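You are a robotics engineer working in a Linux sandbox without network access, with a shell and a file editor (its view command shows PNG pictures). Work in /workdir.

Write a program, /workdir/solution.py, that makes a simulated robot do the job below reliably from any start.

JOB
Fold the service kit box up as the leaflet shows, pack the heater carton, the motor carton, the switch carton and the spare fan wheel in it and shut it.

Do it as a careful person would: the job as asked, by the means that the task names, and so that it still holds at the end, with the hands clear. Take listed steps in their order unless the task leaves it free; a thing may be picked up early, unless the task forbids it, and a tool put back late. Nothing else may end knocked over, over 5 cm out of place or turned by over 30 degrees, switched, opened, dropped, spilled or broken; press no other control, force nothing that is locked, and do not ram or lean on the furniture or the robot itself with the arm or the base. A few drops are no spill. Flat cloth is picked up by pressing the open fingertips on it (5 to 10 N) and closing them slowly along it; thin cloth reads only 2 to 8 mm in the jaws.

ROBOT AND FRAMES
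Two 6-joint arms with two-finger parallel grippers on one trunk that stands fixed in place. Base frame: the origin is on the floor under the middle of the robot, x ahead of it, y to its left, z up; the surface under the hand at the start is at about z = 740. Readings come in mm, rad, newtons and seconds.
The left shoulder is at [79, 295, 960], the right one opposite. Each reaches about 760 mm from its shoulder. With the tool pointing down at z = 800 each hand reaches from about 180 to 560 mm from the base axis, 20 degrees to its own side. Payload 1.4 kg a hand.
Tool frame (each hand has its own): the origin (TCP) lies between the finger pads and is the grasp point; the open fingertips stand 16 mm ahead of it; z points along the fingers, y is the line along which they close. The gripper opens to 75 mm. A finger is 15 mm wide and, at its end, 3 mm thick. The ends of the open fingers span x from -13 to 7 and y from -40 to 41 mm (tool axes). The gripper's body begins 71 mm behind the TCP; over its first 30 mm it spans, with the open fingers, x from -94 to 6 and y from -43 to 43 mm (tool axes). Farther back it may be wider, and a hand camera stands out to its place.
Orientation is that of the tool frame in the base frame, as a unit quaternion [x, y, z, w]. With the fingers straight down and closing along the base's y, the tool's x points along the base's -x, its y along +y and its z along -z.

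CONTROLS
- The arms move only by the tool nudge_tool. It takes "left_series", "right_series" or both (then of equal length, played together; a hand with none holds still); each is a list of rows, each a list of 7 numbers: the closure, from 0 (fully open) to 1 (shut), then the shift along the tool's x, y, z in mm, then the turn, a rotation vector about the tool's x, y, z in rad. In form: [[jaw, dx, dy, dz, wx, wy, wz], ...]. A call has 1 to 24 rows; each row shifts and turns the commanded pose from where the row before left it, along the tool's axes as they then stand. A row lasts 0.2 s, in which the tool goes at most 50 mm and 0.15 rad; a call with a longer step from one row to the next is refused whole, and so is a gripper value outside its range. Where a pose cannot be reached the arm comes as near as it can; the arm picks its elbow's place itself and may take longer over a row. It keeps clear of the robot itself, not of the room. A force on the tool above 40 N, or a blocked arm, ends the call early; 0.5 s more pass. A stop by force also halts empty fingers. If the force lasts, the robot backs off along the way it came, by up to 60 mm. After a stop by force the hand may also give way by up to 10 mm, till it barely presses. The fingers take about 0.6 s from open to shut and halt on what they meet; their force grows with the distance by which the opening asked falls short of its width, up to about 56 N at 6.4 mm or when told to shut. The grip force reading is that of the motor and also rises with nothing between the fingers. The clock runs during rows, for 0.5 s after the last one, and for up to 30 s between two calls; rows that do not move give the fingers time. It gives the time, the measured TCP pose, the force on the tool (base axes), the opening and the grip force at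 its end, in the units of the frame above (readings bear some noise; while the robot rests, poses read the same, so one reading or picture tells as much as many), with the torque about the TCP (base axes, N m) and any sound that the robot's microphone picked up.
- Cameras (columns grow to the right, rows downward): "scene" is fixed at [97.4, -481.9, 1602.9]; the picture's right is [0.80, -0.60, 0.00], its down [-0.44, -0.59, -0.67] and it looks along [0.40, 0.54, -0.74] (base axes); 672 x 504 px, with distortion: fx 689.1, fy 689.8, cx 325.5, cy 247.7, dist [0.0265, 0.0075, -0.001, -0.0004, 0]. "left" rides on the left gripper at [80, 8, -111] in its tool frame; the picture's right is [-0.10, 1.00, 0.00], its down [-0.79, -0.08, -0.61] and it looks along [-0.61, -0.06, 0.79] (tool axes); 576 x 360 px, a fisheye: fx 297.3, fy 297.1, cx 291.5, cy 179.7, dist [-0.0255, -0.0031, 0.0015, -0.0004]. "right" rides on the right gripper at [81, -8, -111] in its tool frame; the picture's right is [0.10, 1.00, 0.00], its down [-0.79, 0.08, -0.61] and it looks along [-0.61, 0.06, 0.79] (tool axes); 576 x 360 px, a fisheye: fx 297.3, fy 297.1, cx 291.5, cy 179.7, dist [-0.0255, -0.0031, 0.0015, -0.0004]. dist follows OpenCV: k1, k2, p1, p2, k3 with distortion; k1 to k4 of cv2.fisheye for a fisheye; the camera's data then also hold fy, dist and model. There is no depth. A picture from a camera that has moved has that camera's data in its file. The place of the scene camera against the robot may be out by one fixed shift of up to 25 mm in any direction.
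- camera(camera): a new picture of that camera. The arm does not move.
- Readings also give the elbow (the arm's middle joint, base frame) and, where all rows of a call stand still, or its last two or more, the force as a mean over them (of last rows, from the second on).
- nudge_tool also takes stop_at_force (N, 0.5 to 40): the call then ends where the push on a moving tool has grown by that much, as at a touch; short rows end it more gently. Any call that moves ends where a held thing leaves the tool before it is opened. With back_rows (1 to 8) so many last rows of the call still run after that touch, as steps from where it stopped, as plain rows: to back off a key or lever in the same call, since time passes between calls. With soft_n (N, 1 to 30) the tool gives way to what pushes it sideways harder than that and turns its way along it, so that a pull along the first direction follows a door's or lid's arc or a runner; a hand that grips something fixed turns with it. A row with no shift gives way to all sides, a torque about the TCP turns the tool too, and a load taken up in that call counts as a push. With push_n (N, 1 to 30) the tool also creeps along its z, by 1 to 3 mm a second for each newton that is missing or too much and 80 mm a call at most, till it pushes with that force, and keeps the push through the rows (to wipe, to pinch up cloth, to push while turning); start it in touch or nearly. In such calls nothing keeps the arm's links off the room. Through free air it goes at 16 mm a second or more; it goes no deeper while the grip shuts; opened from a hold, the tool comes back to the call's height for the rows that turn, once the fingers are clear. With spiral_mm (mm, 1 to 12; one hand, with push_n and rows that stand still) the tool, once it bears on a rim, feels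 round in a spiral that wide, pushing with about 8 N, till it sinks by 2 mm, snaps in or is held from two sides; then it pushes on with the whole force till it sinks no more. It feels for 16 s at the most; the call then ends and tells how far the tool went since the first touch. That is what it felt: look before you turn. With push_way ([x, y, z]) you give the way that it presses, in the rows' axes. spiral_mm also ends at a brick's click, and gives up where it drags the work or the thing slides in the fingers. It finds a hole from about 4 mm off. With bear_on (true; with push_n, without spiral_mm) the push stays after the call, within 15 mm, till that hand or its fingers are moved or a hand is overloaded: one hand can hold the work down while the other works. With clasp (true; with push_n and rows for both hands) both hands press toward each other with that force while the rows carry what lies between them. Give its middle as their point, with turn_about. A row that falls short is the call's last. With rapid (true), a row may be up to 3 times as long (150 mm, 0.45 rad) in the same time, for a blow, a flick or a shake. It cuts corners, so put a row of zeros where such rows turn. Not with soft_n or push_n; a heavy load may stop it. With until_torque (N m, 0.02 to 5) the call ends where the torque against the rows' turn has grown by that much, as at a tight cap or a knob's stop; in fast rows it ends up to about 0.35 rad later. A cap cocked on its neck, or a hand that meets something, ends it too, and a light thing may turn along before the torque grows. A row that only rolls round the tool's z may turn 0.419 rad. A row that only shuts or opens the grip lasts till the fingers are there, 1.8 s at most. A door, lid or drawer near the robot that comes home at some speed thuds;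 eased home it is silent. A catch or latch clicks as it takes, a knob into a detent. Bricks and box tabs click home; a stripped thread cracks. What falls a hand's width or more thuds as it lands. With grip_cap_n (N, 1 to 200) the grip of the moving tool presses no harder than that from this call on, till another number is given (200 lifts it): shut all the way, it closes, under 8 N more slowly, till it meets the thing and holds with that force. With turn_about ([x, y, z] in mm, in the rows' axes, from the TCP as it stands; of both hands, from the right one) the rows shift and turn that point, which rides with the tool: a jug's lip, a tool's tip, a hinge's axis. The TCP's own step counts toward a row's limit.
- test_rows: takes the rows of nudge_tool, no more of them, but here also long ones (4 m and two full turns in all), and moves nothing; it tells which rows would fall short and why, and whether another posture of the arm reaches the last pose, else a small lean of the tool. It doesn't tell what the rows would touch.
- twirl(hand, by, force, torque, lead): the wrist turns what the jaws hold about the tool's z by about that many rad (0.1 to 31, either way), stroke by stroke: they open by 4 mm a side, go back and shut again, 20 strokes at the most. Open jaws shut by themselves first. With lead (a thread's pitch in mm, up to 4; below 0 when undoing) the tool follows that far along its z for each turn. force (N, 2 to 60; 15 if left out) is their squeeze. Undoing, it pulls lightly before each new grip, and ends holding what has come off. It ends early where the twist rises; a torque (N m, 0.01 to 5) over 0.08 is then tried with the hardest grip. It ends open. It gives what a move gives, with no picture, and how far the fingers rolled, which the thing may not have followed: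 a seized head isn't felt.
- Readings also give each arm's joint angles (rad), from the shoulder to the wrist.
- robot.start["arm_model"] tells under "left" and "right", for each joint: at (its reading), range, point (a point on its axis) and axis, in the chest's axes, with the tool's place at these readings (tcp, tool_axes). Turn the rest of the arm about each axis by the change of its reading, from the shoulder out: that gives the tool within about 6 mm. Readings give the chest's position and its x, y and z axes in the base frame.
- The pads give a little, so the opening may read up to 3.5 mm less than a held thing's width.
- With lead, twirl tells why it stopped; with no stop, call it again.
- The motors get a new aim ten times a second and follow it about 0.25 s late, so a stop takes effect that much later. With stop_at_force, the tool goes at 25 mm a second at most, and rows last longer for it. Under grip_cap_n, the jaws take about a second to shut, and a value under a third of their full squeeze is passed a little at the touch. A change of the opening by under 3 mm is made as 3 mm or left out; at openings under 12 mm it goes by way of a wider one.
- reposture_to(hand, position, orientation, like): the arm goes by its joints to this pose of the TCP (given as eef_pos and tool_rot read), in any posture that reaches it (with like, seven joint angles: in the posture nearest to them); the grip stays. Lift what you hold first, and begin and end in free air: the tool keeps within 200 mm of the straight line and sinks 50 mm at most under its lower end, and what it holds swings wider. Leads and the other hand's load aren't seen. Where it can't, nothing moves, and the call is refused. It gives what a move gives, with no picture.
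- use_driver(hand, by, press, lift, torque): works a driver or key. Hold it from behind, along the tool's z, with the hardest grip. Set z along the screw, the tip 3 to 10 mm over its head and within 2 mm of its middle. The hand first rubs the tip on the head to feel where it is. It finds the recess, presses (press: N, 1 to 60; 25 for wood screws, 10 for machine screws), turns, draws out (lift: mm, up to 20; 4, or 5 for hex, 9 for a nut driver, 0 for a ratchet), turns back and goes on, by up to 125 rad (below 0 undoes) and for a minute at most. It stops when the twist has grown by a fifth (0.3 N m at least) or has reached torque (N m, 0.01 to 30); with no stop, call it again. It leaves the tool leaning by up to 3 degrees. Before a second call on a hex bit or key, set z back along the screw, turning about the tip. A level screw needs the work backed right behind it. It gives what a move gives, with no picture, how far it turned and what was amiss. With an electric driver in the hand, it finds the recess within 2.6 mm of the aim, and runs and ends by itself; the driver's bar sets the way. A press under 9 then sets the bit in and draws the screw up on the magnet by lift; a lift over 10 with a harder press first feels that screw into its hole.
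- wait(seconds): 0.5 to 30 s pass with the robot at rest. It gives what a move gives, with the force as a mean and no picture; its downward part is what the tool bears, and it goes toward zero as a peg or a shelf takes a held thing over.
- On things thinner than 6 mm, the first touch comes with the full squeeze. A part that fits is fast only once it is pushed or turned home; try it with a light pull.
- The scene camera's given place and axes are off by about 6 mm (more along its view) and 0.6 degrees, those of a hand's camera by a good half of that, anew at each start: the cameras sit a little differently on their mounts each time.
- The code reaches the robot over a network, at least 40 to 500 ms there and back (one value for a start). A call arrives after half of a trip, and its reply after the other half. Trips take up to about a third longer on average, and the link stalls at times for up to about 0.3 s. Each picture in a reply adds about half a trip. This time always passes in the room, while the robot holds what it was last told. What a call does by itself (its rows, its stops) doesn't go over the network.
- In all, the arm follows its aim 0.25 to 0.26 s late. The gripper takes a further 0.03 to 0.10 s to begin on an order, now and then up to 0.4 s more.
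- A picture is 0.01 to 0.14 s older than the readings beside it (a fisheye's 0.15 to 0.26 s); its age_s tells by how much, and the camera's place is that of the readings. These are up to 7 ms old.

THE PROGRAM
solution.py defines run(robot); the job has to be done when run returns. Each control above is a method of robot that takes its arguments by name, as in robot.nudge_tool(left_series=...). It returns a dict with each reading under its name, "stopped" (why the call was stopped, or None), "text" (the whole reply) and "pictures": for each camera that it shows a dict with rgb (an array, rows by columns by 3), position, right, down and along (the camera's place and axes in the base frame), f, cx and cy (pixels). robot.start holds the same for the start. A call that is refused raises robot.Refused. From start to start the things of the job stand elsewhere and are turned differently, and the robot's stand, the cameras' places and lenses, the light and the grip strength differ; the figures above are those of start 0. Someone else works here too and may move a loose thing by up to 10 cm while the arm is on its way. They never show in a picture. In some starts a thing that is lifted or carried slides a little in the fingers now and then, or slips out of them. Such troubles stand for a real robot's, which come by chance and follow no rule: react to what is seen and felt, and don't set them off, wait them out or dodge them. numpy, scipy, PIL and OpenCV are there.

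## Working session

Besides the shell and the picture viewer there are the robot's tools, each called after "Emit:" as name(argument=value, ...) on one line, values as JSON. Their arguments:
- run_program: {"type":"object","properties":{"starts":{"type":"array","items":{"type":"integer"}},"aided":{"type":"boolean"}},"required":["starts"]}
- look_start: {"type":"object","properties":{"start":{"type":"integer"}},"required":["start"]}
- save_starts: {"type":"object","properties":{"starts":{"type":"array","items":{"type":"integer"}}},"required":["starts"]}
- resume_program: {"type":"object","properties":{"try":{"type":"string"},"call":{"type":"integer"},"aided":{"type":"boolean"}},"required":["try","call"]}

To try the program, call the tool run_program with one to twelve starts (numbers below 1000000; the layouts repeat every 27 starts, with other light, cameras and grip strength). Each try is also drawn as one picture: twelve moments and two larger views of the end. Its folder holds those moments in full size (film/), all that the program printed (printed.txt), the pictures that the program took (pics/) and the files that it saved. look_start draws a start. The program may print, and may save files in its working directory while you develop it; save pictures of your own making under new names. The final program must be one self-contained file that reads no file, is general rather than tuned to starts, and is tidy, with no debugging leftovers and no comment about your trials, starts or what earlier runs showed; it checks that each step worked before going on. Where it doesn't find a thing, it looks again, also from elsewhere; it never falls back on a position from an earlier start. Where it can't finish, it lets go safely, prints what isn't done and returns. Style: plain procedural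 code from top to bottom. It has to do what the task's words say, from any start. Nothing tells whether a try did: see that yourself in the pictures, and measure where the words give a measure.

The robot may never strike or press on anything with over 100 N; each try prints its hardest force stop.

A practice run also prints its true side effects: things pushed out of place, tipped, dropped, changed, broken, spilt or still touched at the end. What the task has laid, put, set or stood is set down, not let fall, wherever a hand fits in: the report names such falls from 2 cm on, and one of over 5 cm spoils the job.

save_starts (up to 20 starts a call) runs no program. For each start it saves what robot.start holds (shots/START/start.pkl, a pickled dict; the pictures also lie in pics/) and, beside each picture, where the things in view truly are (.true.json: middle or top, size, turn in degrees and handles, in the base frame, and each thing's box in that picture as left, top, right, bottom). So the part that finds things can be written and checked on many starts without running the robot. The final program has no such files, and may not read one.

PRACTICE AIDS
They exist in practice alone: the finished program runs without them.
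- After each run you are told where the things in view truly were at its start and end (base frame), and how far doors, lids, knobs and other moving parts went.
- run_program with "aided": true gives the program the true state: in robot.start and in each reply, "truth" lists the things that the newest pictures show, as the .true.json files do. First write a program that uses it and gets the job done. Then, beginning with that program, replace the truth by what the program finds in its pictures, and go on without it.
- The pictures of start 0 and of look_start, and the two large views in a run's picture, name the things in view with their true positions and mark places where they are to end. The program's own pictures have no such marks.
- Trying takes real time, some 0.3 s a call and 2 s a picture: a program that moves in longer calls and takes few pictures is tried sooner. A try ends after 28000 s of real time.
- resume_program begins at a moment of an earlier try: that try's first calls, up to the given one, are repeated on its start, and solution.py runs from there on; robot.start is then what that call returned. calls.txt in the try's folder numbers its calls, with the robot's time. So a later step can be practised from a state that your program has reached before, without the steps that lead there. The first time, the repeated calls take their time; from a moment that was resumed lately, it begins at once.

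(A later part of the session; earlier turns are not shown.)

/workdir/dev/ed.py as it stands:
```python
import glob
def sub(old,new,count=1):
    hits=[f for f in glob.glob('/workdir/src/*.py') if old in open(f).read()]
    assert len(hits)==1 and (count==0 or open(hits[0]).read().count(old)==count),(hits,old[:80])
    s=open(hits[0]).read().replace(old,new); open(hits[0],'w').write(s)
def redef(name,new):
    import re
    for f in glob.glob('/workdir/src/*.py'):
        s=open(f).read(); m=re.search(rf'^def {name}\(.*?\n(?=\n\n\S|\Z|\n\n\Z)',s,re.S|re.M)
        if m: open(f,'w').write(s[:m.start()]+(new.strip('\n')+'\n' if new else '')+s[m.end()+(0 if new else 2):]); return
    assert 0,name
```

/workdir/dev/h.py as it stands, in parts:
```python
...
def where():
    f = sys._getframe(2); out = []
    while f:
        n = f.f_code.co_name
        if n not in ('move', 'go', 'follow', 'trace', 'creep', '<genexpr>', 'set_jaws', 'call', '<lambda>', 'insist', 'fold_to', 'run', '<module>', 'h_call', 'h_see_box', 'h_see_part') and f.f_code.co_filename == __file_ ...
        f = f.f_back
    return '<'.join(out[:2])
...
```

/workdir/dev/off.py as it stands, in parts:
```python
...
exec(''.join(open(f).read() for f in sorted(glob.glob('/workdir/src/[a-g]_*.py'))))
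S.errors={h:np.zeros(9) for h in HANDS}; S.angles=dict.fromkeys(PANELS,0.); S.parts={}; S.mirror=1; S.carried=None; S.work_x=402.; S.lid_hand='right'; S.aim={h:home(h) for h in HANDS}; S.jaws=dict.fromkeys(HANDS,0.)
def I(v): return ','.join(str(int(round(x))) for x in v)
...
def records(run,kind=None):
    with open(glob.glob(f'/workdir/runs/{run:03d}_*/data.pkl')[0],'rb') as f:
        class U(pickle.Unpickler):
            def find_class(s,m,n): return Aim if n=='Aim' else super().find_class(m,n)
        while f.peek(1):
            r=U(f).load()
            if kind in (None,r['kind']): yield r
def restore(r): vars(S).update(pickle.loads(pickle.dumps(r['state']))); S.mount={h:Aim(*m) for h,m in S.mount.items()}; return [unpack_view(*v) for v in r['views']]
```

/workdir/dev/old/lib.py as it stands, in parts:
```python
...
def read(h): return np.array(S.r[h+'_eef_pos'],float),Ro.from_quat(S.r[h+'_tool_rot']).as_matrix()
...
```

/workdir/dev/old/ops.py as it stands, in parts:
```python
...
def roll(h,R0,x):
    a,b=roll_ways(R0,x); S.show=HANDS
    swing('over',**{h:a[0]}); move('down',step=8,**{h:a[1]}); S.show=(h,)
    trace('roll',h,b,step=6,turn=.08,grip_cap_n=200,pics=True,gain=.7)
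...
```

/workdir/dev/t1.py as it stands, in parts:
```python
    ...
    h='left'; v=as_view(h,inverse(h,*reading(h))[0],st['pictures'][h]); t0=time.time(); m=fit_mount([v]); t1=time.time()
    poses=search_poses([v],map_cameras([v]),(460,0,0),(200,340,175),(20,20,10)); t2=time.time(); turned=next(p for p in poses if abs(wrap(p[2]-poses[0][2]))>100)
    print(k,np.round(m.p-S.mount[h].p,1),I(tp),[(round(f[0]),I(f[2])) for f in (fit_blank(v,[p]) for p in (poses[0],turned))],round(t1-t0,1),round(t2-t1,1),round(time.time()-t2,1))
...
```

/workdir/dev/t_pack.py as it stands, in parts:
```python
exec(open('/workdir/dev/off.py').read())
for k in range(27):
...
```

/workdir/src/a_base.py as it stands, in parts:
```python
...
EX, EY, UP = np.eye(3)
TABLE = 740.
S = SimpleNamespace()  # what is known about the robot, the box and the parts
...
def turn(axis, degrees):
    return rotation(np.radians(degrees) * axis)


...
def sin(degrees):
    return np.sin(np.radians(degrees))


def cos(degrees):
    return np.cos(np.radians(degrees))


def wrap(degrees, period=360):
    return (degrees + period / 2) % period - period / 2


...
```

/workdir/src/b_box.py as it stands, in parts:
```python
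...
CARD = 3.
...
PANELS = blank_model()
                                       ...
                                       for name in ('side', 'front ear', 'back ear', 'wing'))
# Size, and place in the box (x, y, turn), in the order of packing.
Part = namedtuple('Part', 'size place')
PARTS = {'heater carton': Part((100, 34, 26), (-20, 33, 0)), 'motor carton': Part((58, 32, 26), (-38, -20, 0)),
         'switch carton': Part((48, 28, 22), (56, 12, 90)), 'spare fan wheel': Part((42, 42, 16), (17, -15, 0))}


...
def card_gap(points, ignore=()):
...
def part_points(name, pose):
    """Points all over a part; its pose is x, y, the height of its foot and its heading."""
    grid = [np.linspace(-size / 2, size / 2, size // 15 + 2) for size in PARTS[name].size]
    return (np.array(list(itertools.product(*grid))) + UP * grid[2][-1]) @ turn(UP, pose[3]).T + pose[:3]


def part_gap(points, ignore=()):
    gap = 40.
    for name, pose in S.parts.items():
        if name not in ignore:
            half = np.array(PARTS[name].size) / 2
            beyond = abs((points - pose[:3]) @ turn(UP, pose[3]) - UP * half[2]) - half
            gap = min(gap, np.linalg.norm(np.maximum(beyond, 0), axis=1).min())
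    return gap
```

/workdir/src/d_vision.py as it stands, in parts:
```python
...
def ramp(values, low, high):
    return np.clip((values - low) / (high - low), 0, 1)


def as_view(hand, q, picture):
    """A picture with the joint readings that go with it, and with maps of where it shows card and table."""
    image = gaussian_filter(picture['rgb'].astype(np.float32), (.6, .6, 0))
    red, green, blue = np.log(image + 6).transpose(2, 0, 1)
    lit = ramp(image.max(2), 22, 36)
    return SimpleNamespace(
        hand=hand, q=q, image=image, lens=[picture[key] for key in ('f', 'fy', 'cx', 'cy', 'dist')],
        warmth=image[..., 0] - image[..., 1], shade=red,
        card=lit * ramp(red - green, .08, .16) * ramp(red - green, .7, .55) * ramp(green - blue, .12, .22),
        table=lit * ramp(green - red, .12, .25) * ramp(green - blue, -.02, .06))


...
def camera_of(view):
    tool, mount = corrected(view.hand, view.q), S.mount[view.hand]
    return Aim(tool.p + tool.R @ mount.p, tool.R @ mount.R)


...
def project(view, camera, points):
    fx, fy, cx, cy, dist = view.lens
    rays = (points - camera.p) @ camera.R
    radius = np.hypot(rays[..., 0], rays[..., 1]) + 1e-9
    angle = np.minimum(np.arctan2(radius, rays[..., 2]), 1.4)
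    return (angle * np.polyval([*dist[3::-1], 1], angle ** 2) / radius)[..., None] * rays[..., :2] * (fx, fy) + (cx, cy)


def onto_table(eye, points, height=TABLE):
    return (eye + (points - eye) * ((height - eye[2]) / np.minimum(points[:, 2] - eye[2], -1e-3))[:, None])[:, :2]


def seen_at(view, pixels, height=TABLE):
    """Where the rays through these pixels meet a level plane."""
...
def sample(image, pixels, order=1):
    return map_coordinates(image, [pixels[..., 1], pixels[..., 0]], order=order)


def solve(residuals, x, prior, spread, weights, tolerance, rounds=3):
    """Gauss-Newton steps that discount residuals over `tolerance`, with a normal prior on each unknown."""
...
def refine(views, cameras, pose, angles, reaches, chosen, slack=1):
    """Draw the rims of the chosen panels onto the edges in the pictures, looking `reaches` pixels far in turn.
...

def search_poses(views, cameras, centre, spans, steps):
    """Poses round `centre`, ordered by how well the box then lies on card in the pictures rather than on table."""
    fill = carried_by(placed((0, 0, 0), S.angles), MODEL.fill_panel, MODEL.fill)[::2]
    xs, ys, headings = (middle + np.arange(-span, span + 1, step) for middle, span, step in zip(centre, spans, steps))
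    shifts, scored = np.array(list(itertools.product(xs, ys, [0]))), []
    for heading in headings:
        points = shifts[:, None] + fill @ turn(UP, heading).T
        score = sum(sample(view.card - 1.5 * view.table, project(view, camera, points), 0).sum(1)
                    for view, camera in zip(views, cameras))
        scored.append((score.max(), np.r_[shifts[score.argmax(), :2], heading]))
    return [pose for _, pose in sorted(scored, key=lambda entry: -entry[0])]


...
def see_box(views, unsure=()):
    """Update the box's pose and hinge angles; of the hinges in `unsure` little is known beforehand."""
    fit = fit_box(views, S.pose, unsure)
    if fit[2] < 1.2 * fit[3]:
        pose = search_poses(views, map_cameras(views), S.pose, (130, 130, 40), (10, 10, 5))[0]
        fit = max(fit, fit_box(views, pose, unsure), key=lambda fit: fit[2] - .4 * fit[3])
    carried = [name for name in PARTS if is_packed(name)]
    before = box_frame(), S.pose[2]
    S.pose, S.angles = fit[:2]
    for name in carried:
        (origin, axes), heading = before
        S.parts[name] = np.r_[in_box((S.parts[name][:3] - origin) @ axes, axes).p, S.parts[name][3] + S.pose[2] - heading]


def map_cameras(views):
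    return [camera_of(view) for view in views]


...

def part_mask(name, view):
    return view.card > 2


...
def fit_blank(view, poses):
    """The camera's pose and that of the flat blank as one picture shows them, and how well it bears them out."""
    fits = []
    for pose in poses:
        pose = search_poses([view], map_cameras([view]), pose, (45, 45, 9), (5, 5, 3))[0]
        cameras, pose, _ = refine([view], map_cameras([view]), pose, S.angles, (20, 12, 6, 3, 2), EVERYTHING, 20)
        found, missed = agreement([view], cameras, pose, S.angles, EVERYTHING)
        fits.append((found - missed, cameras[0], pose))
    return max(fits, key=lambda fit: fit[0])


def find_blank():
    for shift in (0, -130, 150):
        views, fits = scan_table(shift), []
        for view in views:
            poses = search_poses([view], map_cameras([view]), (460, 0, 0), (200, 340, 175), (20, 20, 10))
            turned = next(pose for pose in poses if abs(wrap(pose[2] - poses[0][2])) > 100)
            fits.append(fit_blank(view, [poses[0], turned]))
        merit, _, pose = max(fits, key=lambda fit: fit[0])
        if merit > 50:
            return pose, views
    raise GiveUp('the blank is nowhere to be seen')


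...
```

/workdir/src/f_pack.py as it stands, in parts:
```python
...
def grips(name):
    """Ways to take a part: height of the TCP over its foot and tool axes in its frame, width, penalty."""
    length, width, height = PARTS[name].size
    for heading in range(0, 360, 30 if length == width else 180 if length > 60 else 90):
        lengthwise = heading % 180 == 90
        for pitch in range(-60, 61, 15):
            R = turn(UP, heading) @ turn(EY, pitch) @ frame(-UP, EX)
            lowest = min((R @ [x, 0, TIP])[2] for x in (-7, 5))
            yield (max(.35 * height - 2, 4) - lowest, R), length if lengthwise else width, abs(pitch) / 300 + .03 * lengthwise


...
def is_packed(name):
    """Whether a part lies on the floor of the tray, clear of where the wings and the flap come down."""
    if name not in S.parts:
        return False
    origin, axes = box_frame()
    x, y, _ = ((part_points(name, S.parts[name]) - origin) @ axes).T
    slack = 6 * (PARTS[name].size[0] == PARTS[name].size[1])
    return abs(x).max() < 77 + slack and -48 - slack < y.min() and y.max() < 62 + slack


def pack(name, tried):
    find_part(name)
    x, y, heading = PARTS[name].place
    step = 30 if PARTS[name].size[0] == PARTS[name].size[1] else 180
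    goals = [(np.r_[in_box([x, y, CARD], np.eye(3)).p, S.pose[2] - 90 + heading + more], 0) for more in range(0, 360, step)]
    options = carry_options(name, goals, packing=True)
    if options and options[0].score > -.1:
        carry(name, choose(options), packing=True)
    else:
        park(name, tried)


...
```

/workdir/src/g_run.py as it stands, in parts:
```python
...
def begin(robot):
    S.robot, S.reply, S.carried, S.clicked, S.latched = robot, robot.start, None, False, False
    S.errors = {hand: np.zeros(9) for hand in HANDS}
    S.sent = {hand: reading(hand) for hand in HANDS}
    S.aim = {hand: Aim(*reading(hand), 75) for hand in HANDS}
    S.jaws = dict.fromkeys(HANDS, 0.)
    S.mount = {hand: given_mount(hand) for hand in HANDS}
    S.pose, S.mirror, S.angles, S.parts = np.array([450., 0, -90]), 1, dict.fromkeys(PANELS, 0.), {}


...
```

```bash
cd /workdir && python3 - <<'E'
exec(open('/workdir/dev/ed.py').read())
# ---- model
sub('''# Size, and place in the box (x, y, turn), in the order of packing.
Part = namedtuple('Part', 'size place')
PARTS = {'heater carton': Part((100, 34, 26), (-20, 33, 0)), 'motor carton': Part((58, 32, 26), (-38, -20, 0)),
         'switch carton': Part((48, 28, 22), (56, 12, 90)), 'spare fan wheel': Part((42, 42, 16), (17, -15, 0))}
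''','''# In the order of packing: size, place in the box (x, y, turn), and ranges of log(red/green) and log(green/blue).
Part = namedtuple('Part', 'size place warm yellow')
WHEEL = 'spare fan wheel'
PARTS = {'heater carton': Part((100, 34, 26), (-20, 33, 0), (.55, 2), (.15, 2)),
         'motor carton': Part((58, 32, 26), (-38, -20, 0), (-2, -.1), (-2, -.12)),
         'switch carton': Part((48, 28, 22), (56, 12, 90), (.15, 2), (-2, -.12)),
         WHEEL: Part((42, 42, 16), (17, -15, 0), (-.1, .2), (-.1, .3))}
''')
sub("for size in PARTS[name].size]","for size in S.sizes[name]]")
sub("half = np.array(PARTS[name].size) / 2","half = np.array(S.sizes[name]) / 2")
sub("length, width, height = PARTS[name].size","length, width, height = S.sizes[name]")
sub("30 if length == width else","30 if name == WHEEL else")
sub("slack = 6 * (PARTS[name].size[0] == PARTS[name].size[1])","slack = 6 * (name == WHEEL)")
sub("step = 30 if PARTS[name].size[0] == PARTS[name].size[1] else 180","step = 30 if name == WHEEL else 180")
sub("    S.pose, S.mirror, S.angles, S.parts = np.array([450., 0, -90]), 1, dict.fromkeys(PANELS, 0.), {}\n",
    "    S.pose, S.mirror, S.angles = np.array([450., 0, -90]), 1, dict.fromkeys(PANELS, 0.)\n    S.parts, S.sizes = {}, {name: part.size for name, part in PARTS.items()}\n")
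sub('''        warmth=image[..., 0] - image[..., 1], shade=red,
        card=lit * ramp(red - green, .08, .16) * ramp(red - green, .7, .55)''','''        warmth=image[..., 0] - image[..., 1], shade=red, warm=red - green, yellow=green - blue,
        card=lit * ramp(red - green, .08, .16) * ramp(red - green, .62, .52)''')
redef('part_mask','''
def colour_patches(name, view):
    """Outlines of the patches that have a part's colour, in pixels, and where along them table or card lies beyond.
    The wheel's white ring is sought at several levels of brightness."""
    part, ground, blue = PARTS[name], view.card + view.table > .5, view.image[..., 2]
    mask = ((part.warm[0] < view.warm) & (view.warm < part.warm[1]) & (part.yellow[0] < view.yellow)
            & (view.yellow < part.yellow[1]) & (view.image.max(2) > 22))
    usual = np.median(blue[ground]) if ground.any() else 255
    open_air = cv2.dilate(cv2.erode(np.uint8(ground), np.ones((3, 3))), np.ones((11, 11)))
    for level in (1.2, 1.55, 1.9, 2.3) if name == WHEEL else (0,):
        patches = cv2.morphologyEx(np.uint8(mask & (blue > level * usual)), cv2.MORPH_CLOSE, np.ones((3, 3)))
        for contour in cv2.findContours(patches, cv2.RETR_EXTERNAL, cv2.CHAIN_APPROX_NONE)[0]:
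            pixels = contour[::1 + len(contour) // 150, 0]
            free = open_air[pixels[:, 1], pixels[:, 0]] & ((pixels > 0) & (pixels < np.array(blue.shape[::-1]) - 1)).all(1)
            if free.sum() > 24 and cv2.contourArea(cv2.convexHull(contour)) > 80:
                yield pixels.astype(float), free > 0


def silhouette(name, size, pose, eye):
    """The outline of a carton, or of the wheel's top, cast from the eye onto the level of its foot."""
    corners = ([(cos(a) / 2, sin(a) / 2, 1) for a in range(0, 360, 15)] if name == WHEEL else
               list(itertools.product((-.5, .5), (-.5, .5), (0, 1))))
    flat = onto_table(eye, np.multiply(corners, size) @ turn(UP, pose[3]).T + pose[:3], pose[2])
    return flat[cv2.convexHull(np.float32(flat), returnPoints=False)[:, 0]]


def fit_part(name, size, view, pixels, free, foot):
    """The pose of a part that accounts best for a patch, and the share of its outline that the patch bears out."""
    eye, points = camera_of(view).p, seen_at(view, pixels, foot)
    grain = max(np.linalg.norm(seen_at(view, pixels + way, foot) - points, axis=1).mean() for way in np.eye(2))
    tolerance = 1 + grain

    def beyond(x):
        outline = silhouette(name, size, np.insert(x, 2, foot), eye)
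        edges = np.roll(outline, -1, 0) - outline
        normals = edges[:, ::-1] * (1, -1) / np.linalg.norm(edges, axis=1)[:, None]
        gaps = ((points[:, None] - outline) * normals).sum(2).max(1) + grain / 2
        return np.where(free, gaps, np.maximum(gaps, 0))

    def merit(x):
        outline, gaps = silhouette(name, size, np.insert(x, 2, foot), eye), beyond(x)
        rim = np.vstack([np.linspace(a, b, int(np.linalg.norm(b - a) / 3) + 1, endpoint=False)
                         for a, b in zip(outline, np.roll(outline, -1, 0))])
        borne = cdist(rim, points[free & (abs(gaps) < tolerance)]).min(1, initial=99) < 2 + tolerance
        return borne.mean() - 2 * (gaps > 2 * tolerance).mean() - grain / 12

    def fitted(x, tolerances):
        for step in tolerances:
            x = solve(beyond, x, x, np.array([20., 20, 20]), 1, step, 2)
        return x

    middle, _, heading = cv2.minAreaRect(np.float32(seen_at(view, pixels, foot + size[2] * (1 if name == WHEEL else .5))))
    starts = [np.r_[middle + shift * size[0] * turn(UP, angle)[:2, 0], angle] for shift in (0, -.25, .25)
              for angle in ([0] if name == WHEEL else heading + np.arange(0, 180, 45))]
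    x = fitted(max((fitted(start, (10, 4)) for start in starts), key=merit), (tolerance, tolerance / 2))
    return merit(x), np.insert(x, 2, foot)
''')
redef('see_part','''
def sight_part(name, views, foot=None):
    """The best sighting of a part in these pictures: merit, pose and size, as a carton may lie on its side."""
    length, width, height = PARTS[name].size
    sightings = [(0, None, None)]
    for view in views:
        for pixels, free in colour_patches(name, view):
            points = seen_at(view, pixels, (foot or TABLE) + height)
            middle, extent = points.mean(0), np.ptp(points, axis=0).max()
            if 150 < middle[0] < 900 and abs(middle[1]) < 700 and .5 * width < extent < length + 70:
                level = foot or TABLE + CARD * (card_gap(np.array([[*middle, TABLE + CARD]])) < 1)
                for size, doubt in [((length, width, height), 0), ((length, height, width), .15)][:1 + (name != WHEEL)]:
                    merit, pose = fit_part(name, size, view, pixels, free, level)
                    sightings.append((merit - doubt, pose, size))
    return max(sightings, key=lambda sighting: sighting[0])


def see_part(name, views):
    """Note where a part lies, or forget it if the pictures do not show it. Less is needed to see it in its old place."""
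    merit, pose, size = sight_part(name, views)
    before = S.parts.pop(name, None)
    if merit > .4 or merit > .15 and before is not None and np.linalg.norm((pose - before)[:2]) < 25:
        if before is not None:
            pose[3] = before[3] + wrap(pose[3] - before[3], 180) * (name != WHEEL)
        S.parts[name], S.sizes[name] = pose, size
    return name in S.parts
''')
sub("search_poses(views, map_cameras(views), S.pose,","search_poses(views, S.pose,")
sub("search_poses([view], map_cameras([view]), pose,","search_poses([view], pose,")
sub("search_poses([view], map_cameras([view]), (460","search_poses([view], (460")
sub("refine([view], map_cameras([view]), pose","refine([view], [camera_of(view)], pose")
redef('map_cameras','')
sub("def search_poses(views, cameras, centre, spans, steps):","def search_poses(views, centre, spans, steps):")
sub('''        score = sum(sample(view.card - 1.5 * view.table, project(view, camera, points), 0).sum(1)
                    for view, camera in zip(views, cameras))
''','''        score = sum(sample(view.card - 1.5 * view.table, project(view, camera_of(view), points), 0).sum(1)
                    for view in views)
''')
o=open('/workdir/dev/off.py').read().replace("S.parts={}; S.mirror=1;","S.parts={}; S.sizes={n:p.size for n,p in PARTS.items()}; S.mirror=1;"); open('/workdir/dev/off.py','w').write(o)
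E
cat > dev/t_part.py <<'E'
exec(open('/workdir/dev/off.py').read())
import os
for run in map(int,sys.argv[1:]):
    for r in records(run,'part'):
        vs=restore(r); n=r['name']; t=r['tparts'] and r['tparts'][n]; t0=time.time(); out=[]
        for v in vs:
            m,p,s=sight_part(n,[v])
            out.append('-' if p is None else f"{m:.2f}:"+(I(np.r_[p[:3]-t[:3],wrap(p[3]-t[3],180)*(n!=WHEEL)]) if t is not None else I(p))+('S' if s!=PARTS[n].size else ''))
        print(run,r['n'],n[:6],r['where'].split(':')[0],*out,f'{time.time()-t0:.1f}s')
E
python3 dev/t_part.py 90 91 95
```

```text
90 41 heater survey 0.69:-4,-1,0,0 0.35:-1,3,0,2 0.24:-2,-4,0,9 0.14:-2,-8,0,-8 0.2s
90 41 motor  survey 0.69:-6,-1,0,-1 0.73:-2,5,0,-1 - - 0.2s
90 41 switch survey 0.38:-12,14,0,-14 - 0.50:2,0,0,3 0.73:2,-2,0,-1 0.1s
90 41 spare  survey 0.61:-11,10,0,0 0.62:-4,21,0,0 0.65:-2,0,0,0 0.64:2,-2,0,0 0.3s
90 52 heater carry 0.78:0,2,0,0 0.0s
90 62 heater carry 0.78:-5,1,0,-1 0.0s
90 71 spare  carry 0.76:3,1,0,0 0.1s
91 71 spare  carry 0.74:2,0,0,0 0.2s
91 73 spare  carry 0.75:0,0,0,0 0.1s
95 676 heater carry 0.75:0,1,0,0 0.0s
95 678 heater carry 0.75:-2,1,0,-1 0.0s
95 689 heater carry 0.91:0,0,0,-1 0.0s
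95 697 motor  carry 0.68:-11,1,0,-1 0.0s
95 699 motor  carry 0.36:-11,0,0,-3 0.0s
```

```bash
cd /workdir; wc -l src/*; cat src/f_pack.py; cat src/g_run.py
```

```text
  178 src/a_base.py
  102 src/b_box.py
  240 src/c_motion.py
  512 src/d_vision.py
  480 src/e_fold.py
  251 src/f_pack.py
  100 src/g_run.py
 1863 total
# ---------------------------------------------------------------- moving the parts

def grips(name):
    """Ways to take a part: height of the TCP over its foot and tool axes in its frame, width, penalty."""
    length, width, height = S.sizes[name]
    for heading in range(0, 360, 30 if name == WHEEL else 180 if length > 60 else 90):
        lengthwise = heading % 180 == 90
        for pitch in range(-60, 61, 15):
            R = turn(UP, heading) @ turn(EY, pitch) @ frame(-UP, EX)
            lowest = min((R @ [x, 0, TIP])[2] for x in (-7, 5))
            yield (max(.35 * height - 2, 4) - lowest, R), length if lengthwise else width, abs(pitch) / 300 + .03 * lengthwise


def grip_aim(pose, grip, width):
    R = turn(UP, pose[3]) @ grip[1]
    return Aim(pose[:3] + UP * grip[0] + TIP * R[:, 2], R, min(75, width))


def carry_options(name, goals, packing=False):
    """`goals` are poses with a penalty each. In the box there is room for the fingers only along its y."""
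    pose, candidates = S.parts[name], []
    for hand, (grip, width, penalty) in itertools.product(HANDS, grips(name)):
        take = grip_aim(pose, grip, width + 30)
        if freedom(hand, take) > 0 and card_gap(hand_points(*take[:3])) > 0:
            for goal, cost in goals:
                put = grip_aim(goal, grip, width + (6 if packing else 20))
                if not packing or abs(to_box(put).R[1, 1]) > .9:
                    candidates.append((hand, [clear_of(take, 40, 35), take, clear_of(put, 80), put], penalty + cost,
                                       (grip, width, goal)))
    return ranked(candidates, list(PARTS) * packing + [name, 'floor'], gap=1 if packing else None)


def set_down(hand):
    """Lower what the hand carries until it rests on what is below, and let go."""
    here, held = actual(hand), S.carried[1]
    S.carried = None
    if opening(hand) > 10:
        drop = (here.p + held @ here.R.T)[:, 2].min() - TABLE
        go(hand, [clear_of(here, -drop)], step=6)
        set_jaws(hand, opening(hand) + 10)


def carry(name, option, packing=False):
    hand, (grip, width, goal) = option.hand, option.shape

    def check_grip():
        if abs(opening(hand) - width + 1.5) > 6:
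            raise Trouble(f'the {name} is not in the fingers')

    travel(hand, option.aims[0])
    take, lead = option.aims[1], 0
    for up, back, allowed in ((18, 14, 20), (0, 0, 8)):
        if not see_part(name, [snap(hand)]):
            raise Trouble(f'the {name} is no longer there')
        planned, take = take, grip_aim(S.parts[name], grip, width + 30)
        if np.linalg.norm(take.p - planned.p) > allowed or freedom(hand, take) < 0:
            raise Trouble(f'the {name} has been moved')
        lead = follow(hand, [clear_of(take, up, back)], lead, step=10)
    set_jaws(hand, 0, 6, grip_cap_n=12)
    check_grip()
    S.carried = hand, (part_points(name, S.parts.pop(name)) - take.p) @ take.R
    go(hand, [clear_of(take, 25, 10, 0)], step=10)
    travel(hand, clear_of(grip_aim(goal, grip, 0), 62 if packing else 25, width=None), step=20)
    check_grip()
    put = grip_aim(goal, grip, 0)
    trace(hand, [clear_of(put, height) for height in (45, 15, 0)[not packing:]], step=8)
    check_grip()
    S.carried, S.parts[name] = None, goal
    set_jaws(hand, width + (6 if packing else 20))
    go(hand, [clear_of(S.aim[hand], 10, 15), clear_of(S.aim[hand], 55, 25)], step=10)
    if not see_part(name, [snap(hand)]):
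        del S.parts[name]
    finish(hand)


def gap_to_blank(points):
    """Distance on the table from all that the flat blank covers on its way to the working place."""
    way = offset_to(work_pose(FOLDING))
    gaps = []
    for share in np.linspace(0, 1, 6):
        origin, axes = box_frame(S.pose + way * share)
        gaps += [outside(((points - origin) @ axes)[:, :2], panel.outline).min() for panel in PANELS.values()]
    return min(gaps)


def park(name, tried):
    """Set a part down on a free piece of the table beside the box, where it is easy to take again."""
    goals = []
    for x, y, heading in itertools.product(range(380, 601, 55), range(-450, 451, 50), range(0, 180, 45)):
        goal = np.array([x, y, TABLE, heading])
        points = part_points(name, goal)
        if abs(y) > 200 and table_is_free(points) and part_gap(points, [name]) > 38 and gap_to_blank(points) > 55:
            cost = np.linalg.norm(goal[:2] - S.parts[name][:2]) / 3000 + abs(wrap(heading, 180)) / 900 + abs(x - 470) / 1500
            goals += [(goal, cost), (goal + (0, 0, 0, 180), cost)]
    carry(name, choose(carry_options(name, sorted(goals, key=lambda goal: goal[1])[:80]), tried // 2))


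def clear_table():
    for name in PARTS:
        def move_away(tried):
            find_part(name)
            park(name, tried)

        insist(f'move the {name} out of the way',
               lambda: name in S.parts and gap_to_blank(part_points(name, S.parts[name])) > 40, move_away)


def is_packed(name):
    """Whether a part lies on the floor of the tray, clear of where the wings and the flap come down."""
    if name not in S.parts:
        return False
    origin, axes = box_frame()
    x, y, _ = ((part_points(name, S.parts[name]) - origin) @ axes).T
    slack = 6 * (name == WHEEL)
    return abs(x).max() < 77 + slack and -48 - slack < y.min() and y.max() < 62 + slack


def pack(name, tried):
    find_part(name)
    x, y, heading = PARTS[name].place
    step = 30 if name == WHEEL else 180
    goals = [(np.r_[in_box([x, y, CARD], np.eye(3)).p, S.pose[2] - 90 + heading + more], 0) for more in range(0, 360, step)]
    options = carry_options(name, goals, packing=True)
    if options and options[0].score > -.1:
        carry(name, choose(options), packing=True)
    else:
        park(name, tried)


# ---------------------------------------------------------------- shutting the lid

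def leaning(lean, side):
    """Fingers down, closing along the box's y, and leaning toward the lid."""
    return turn(EX, lean) @ turn(EY, side) @ frame(-UP, EX)


def fork_aim(side, width):
    """Open fingers astride the front wall: they keep the tray from sliding and tipping."""
    return in_box([0, -64.5, 38], leaning(30, side), width)


def horn_aim(side, y, height, push=0):
    """Shut fingers as a shoehorn that bends the flap in and leads it past the front wall."""
    R = leaning(24, side)
    p = np.array([0, y - 2.5, height - (SHUT_FINGERS @ R[2]).min()])
    return in_box(p, R, 0, EY * push if push else None, p + [0, -3, 18])


def flap_aim(R0, back, lid, flap, width):
    axes, shift = folded(bent({'back': back, 'lid': lid, 'flap': flap}))['flap']
    return in_box(shift + axes @ [0, 268, CARD / 2], axes @ turn(EX, -90) @ R0, width)


def lid_aim(side, back, lid, lean, reach=50, load=1, more=0, gap=0, stop=0):
    """One fingertip on the lid, `reach` from its crease; the other finger behind the back wall."""
    R, across = leaning(-lean, side), turn(EX, -lean) @ EY
    push = load * (380 * np.radians(lid - .6 * max(0, lid - 25) + 7) + more) / reach + .01
    p, _, _, force, _ = to_box(push_aim('lid', {'back': back, 'lid': lid}, (0, 118 + reach), R, push, gap,
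                                        one_finger(R, across)))
    behind = np.array([0, sin(back), -cos(back)])
    width = np.clip((2.5 - (p - PANELS['back'].hinge) @ behind) / (across @ behind), 45, 72)
    return in_box(p + across * width / 2, R, width, force - EY * stop, p + across * width * stop / (push + stop))


def lift_lid(tried):
    """Lift the lid by its flap, so that it stays off the table and a finger gets under it."""
    def plan(R0):
        start = flap_aim(R0, S.angles['back'], S.angles['lid'], S.angles['flap'] + 5, 40)
        return [clear_of(start, back=60), start, flap_aim(R0, 52, 16, 40, 3)]

    _, hand, aims, R0 = choose(ranked((S.lid_hand, plan(R0), abs(lean) / 200, R0) for lean in range(-24, 25, 8)
                                      for R0 in (upright('flap', lean, 1), upright('flap', lean, -1))), tried // 2)
    travel(hand, aims[0])
    look(hand, ['flap'])
    go(hand, plan(R0)[:2], step=12)
    set_jaws(hand, 0, 5, grip_cap_n=40)
    if not 1 < opening(hand) < 8:
        raise Trouble('the flap is not between the fingers')
    go(hand, [flap_aim(R0, *angles, 0) for angles in ((15, 4, 58), (30, 9, 52), (42, 13, 46), (52, 16, 40))],
       step=12, spin=.1)
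    free = flap_aim(R0, 18, 7, 52, 34)
    go(hand, [flap_aim(R0, 38, 12, 50, 0), free._replace(width=0), free, free, clear_of(free, back=60)], step=12, spin=.1)
    S.angles.update(back=20, lid=5)
    look(hand, ['back', 'flap'])


# Back wall, lid, lean of the hand and its reach along the lid, on the way over the tray.
LID_WAY = ((32, 11, 50, 105), (48, 16, 48, 85), (54, 19, 44, 50), (66, 24, 42, 50), (78, 31, 40, 50),
           (87, 40, 40, 50), (89, 52, 38, 50), (89, 61, 36, 50))
# Place and push of the shoehorn, and the lid's angle, as the flap goes in.
TUCK_WAY = ((-72, 70, 1, 65), (-60, 70, 3, 65), (-50, 70, 5, 65), (-49, 68, 5.5, 66), (-49, 57, 5.5, 73), (-49, 46, 5, 79))


def swing_lid_over(tried):
    """Get a finger under the lid and swing it over until its flap hangs above the front wall."""
    def plan(side):
        back, lid = S.angles['back'], S.angles['lid']
        way = [lid_aim(side, max(back, angles[0]), max(lid, angles[1]), *angles[2:])
               for angles in LID_WAY if angles[0] > back + 5]
        touch = lid_aim(side, back, lid, np.interp(back + lid, [40, 90], [52, 44]),
                        np.interp(back + lid, [40, 90], [112, 70]), load=0)
        start = Aim(touch.p + box_frame()[1] @ EY * 40, touch.R, touch.width)
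        return [clear_of(start, 110), start, touch] + way

    _, hand, aims, side = choose(ranked((S.lid_hand, plan(side), abs(side) / 200, side)
                                        for side in (-20, -10, 0, 10, 20)), tried // 2)
    travel(hand, aims[0])
    go(hand, aims[1:2], step=12, grip_cap_n=200)
    go(hand, aims[2:5], step=8)
    for aim in aims[5:]:
        go(hand, [aim] * 2, step=8)
    S.angles.update(back=88, lid=61)
    return side


def shut_lid(tried):
    front, back = other(S.lid_hand), S.lid_hand
    _, _, aims, side = choose(ranked(
        (front, [clear_of(fork_aim(side, 45), back=70), fork_aim(side, 45), horn_aim(side, -125, 80),
                 horn_aim(side, -49, 46, 5)], abs(side) / 200, side) for side in (-20, -10, 0, 10, 20)))
    travel(front, aims[0])
    look(front)
    go(front, [fork_aim(side, 45)], step=10)
    trace(front, [fork_aim(side, 21)] * 2, step=8)
    if S.angles['back'] + S.angles['lid'] < 18:
        lift_lid(tried)
    lid_side = swing_lid_over(tried)
    go(front, [clear_of(S.aim[front], width=30), clear_of(S.aim[front], back=25, width=30), horn_aim(side, -125, 80)], step=8)
    look(front, ['lid', 'flap'])
    go(back, [lid_aim(lid_side, 88, 65, 34)] * 2, step=8)
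    look(front, ['lid'])
    lead = follow(front, [horn_aim(side, -100, 70)], gain=.7, step=8)
    for y, height, push, lid in TUCK_WAY:
        horn = horn_aim(side, y, height, push)
        move({front: [horn._replace(p=horn.p + lead)] * 2,
              back: [lid_aim(lid_side, 88, lid, 34, more=12 * (lid - 65), stop=push / 3)] * 2}, step=6)
        lead = lead + .6 * (horn.p - actual(front).p)
    move({front: [horn_aim(side, -54, 48, 2), horn_aim(side, -62, 62), horn_aim(side, -110, 80)],
          back: [lid_aim(lid_side, 88, 80, 32, more=200)] * 3}, step=6)
    go(back, [lid_aim(lid_side, 89, 88, 28, more=200)] * 3, step=6)
    away = lid_aim(lid_side, 89, 90, 28, load=0, gap=30)
    go(back, [lid_aim(lid_side, 89, 90, 28, load=0), away, clear_of(away, 60)], step=6)
    S.angles.update(back=88, lid=90, flap=86)
    go_home(back)
    review(['back', 'lid'])


def is_shut():
    return S.angles['back'] > 80 and S.angles['back'] + S.angles['lid'] > 172


# ---------------------------------------------------------------- the job

FOLDING, SHUTTING = 81, 89  # how far the lid is turned from straight ahead for the tray, and for the work on the lid


def begin(robot):
    S.robot, S.reply, S.carried, S.clicked, S.latched = robot, robot.start, None, False, False
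    S.errors = {hand: np.zeros(9) for hand in HANDS}
    S.sent = {hand: reading(hand) for hand in HANDS}
    S.aim = {hand: Aim(*reading(hand), 75) for hand in HANDS}
    S.jaws = dict.fromkeys(HANDS, 0.)
    S.mount = {hand: given_mount(hand) for hand in HANDS}
    S.pose, S.mirror, S.angles = np.array([450., 0, -90]), 1, dict.fromkeys(PANELS, 0.)
    S.parts, S.sizes = {}, {name: part.size for name, part in PARTS.items()}


def raise_side(name, tried):
    ratchet(choose(scoop_options(name, (0, -35, 35), HANDS), tried), 60)


def raise_inner_wall(name, tried):
    ratchet(choose(scoop_options(name, (0, -15, 15), HANDS, (42, 36)), tried), 24)


def raise_lid_panel(name, tried):
    offsets = (0, -35, 35) if name == 'flap' else (0, 14)
    ratchet(with_hold(scoop_options(name, offsets, [S.lid_hand]), TRAY_SPOTS, tried), 58)


def raise_first_side():
    """The first side is the handle by which the blank is brought to the working place."""
    scores = [max([-1] + [option.score for option in scoop_options(name, (0, -35, 35), HANDS)]) for name in SIDES]
    fold_to(SIDES[np.argmax(scores)], 52, raise_side)
    centre_box(FOLDING)


def fold_sides():
    fold_to('inner', 20, raise_inner_wall)  # later the ears would be in the gripper's way
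    for name in SIDES:
        fold_to(name, 52, raise_side)
    centre_box(FOLDING, 25)
    for name in SIDES:
        fold_to(name, 72, crease_side, anyway=True)


def fold_ears():
    for name in BACK_EARS + FRONT_EARS:
        fold_to(name, 70, fold_ear)
    for name in SIDES:
        fold_to(name, 76, nudge_side)


def fold_front_wall():
    insist('lock the front wall', lambda: S.latched, roll_front_wall)
    centre_box(SHUTTING, 12)
    for name in BACK_EARS:
        fold_to(name, 87, lambda name, tried: fold_ear(name, tried, 172))


def fold_back_wall():
    insist('fold the back wall', lambda: S.angles['back'] > 20, crease_back_wall)
    insist('lay the lid flat', lambda: S.angles['back'] < 9, flatten_lid)
    centre_box(SHUTTING, 12)


def fold_wings_and_flap():
    for name in WINGS + ['flap']:
        fold_to(name, 52, raise_lid_panel)
    centre_box(SHUTTING, 15)
    for name in WINGS:
        fold_to(name, 90, iron_wing)
    fold_to('flap', 46, raise_lid_panel)


def pack_parts():
    for name in PARTS:
        insist(f'pack the {name}', lambda: is_packed(name), lambda tried: pack(name, tried), 7)


def shut_box():
    centre_box(SHUTTING, 25)
    insist('shut the lid', is_shut, shut_lid, 5)


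STEPS = (('find the blank and the parts', survey), ('clear the table round the blank', clear_table),
         ('raise the first side', raise_first_side), ('fold the sides', fold_sides), ('fold the ears', fold_ears),
         ('fold the front wall', fold_front_wall), ('fold the back wall', fold_back_wall),
         ('fold the wings and the flap', fold_wings_and_flap), ('pack the parts', pack_parts), ('shut the box', shut_box))


def run(robot):
    begin(robot)
    for index, (_, step) in enumerate(STEPS):
        try:
            step()
        except (Trouble, GiveUp) as reason:
            back_off()
            print(f'Stopped ({reason}). Not done: ' + ', '.join(task for task, _ in STEPS[index:]) + '.')
            return
    print('The box is folded, packed and shut.')
```

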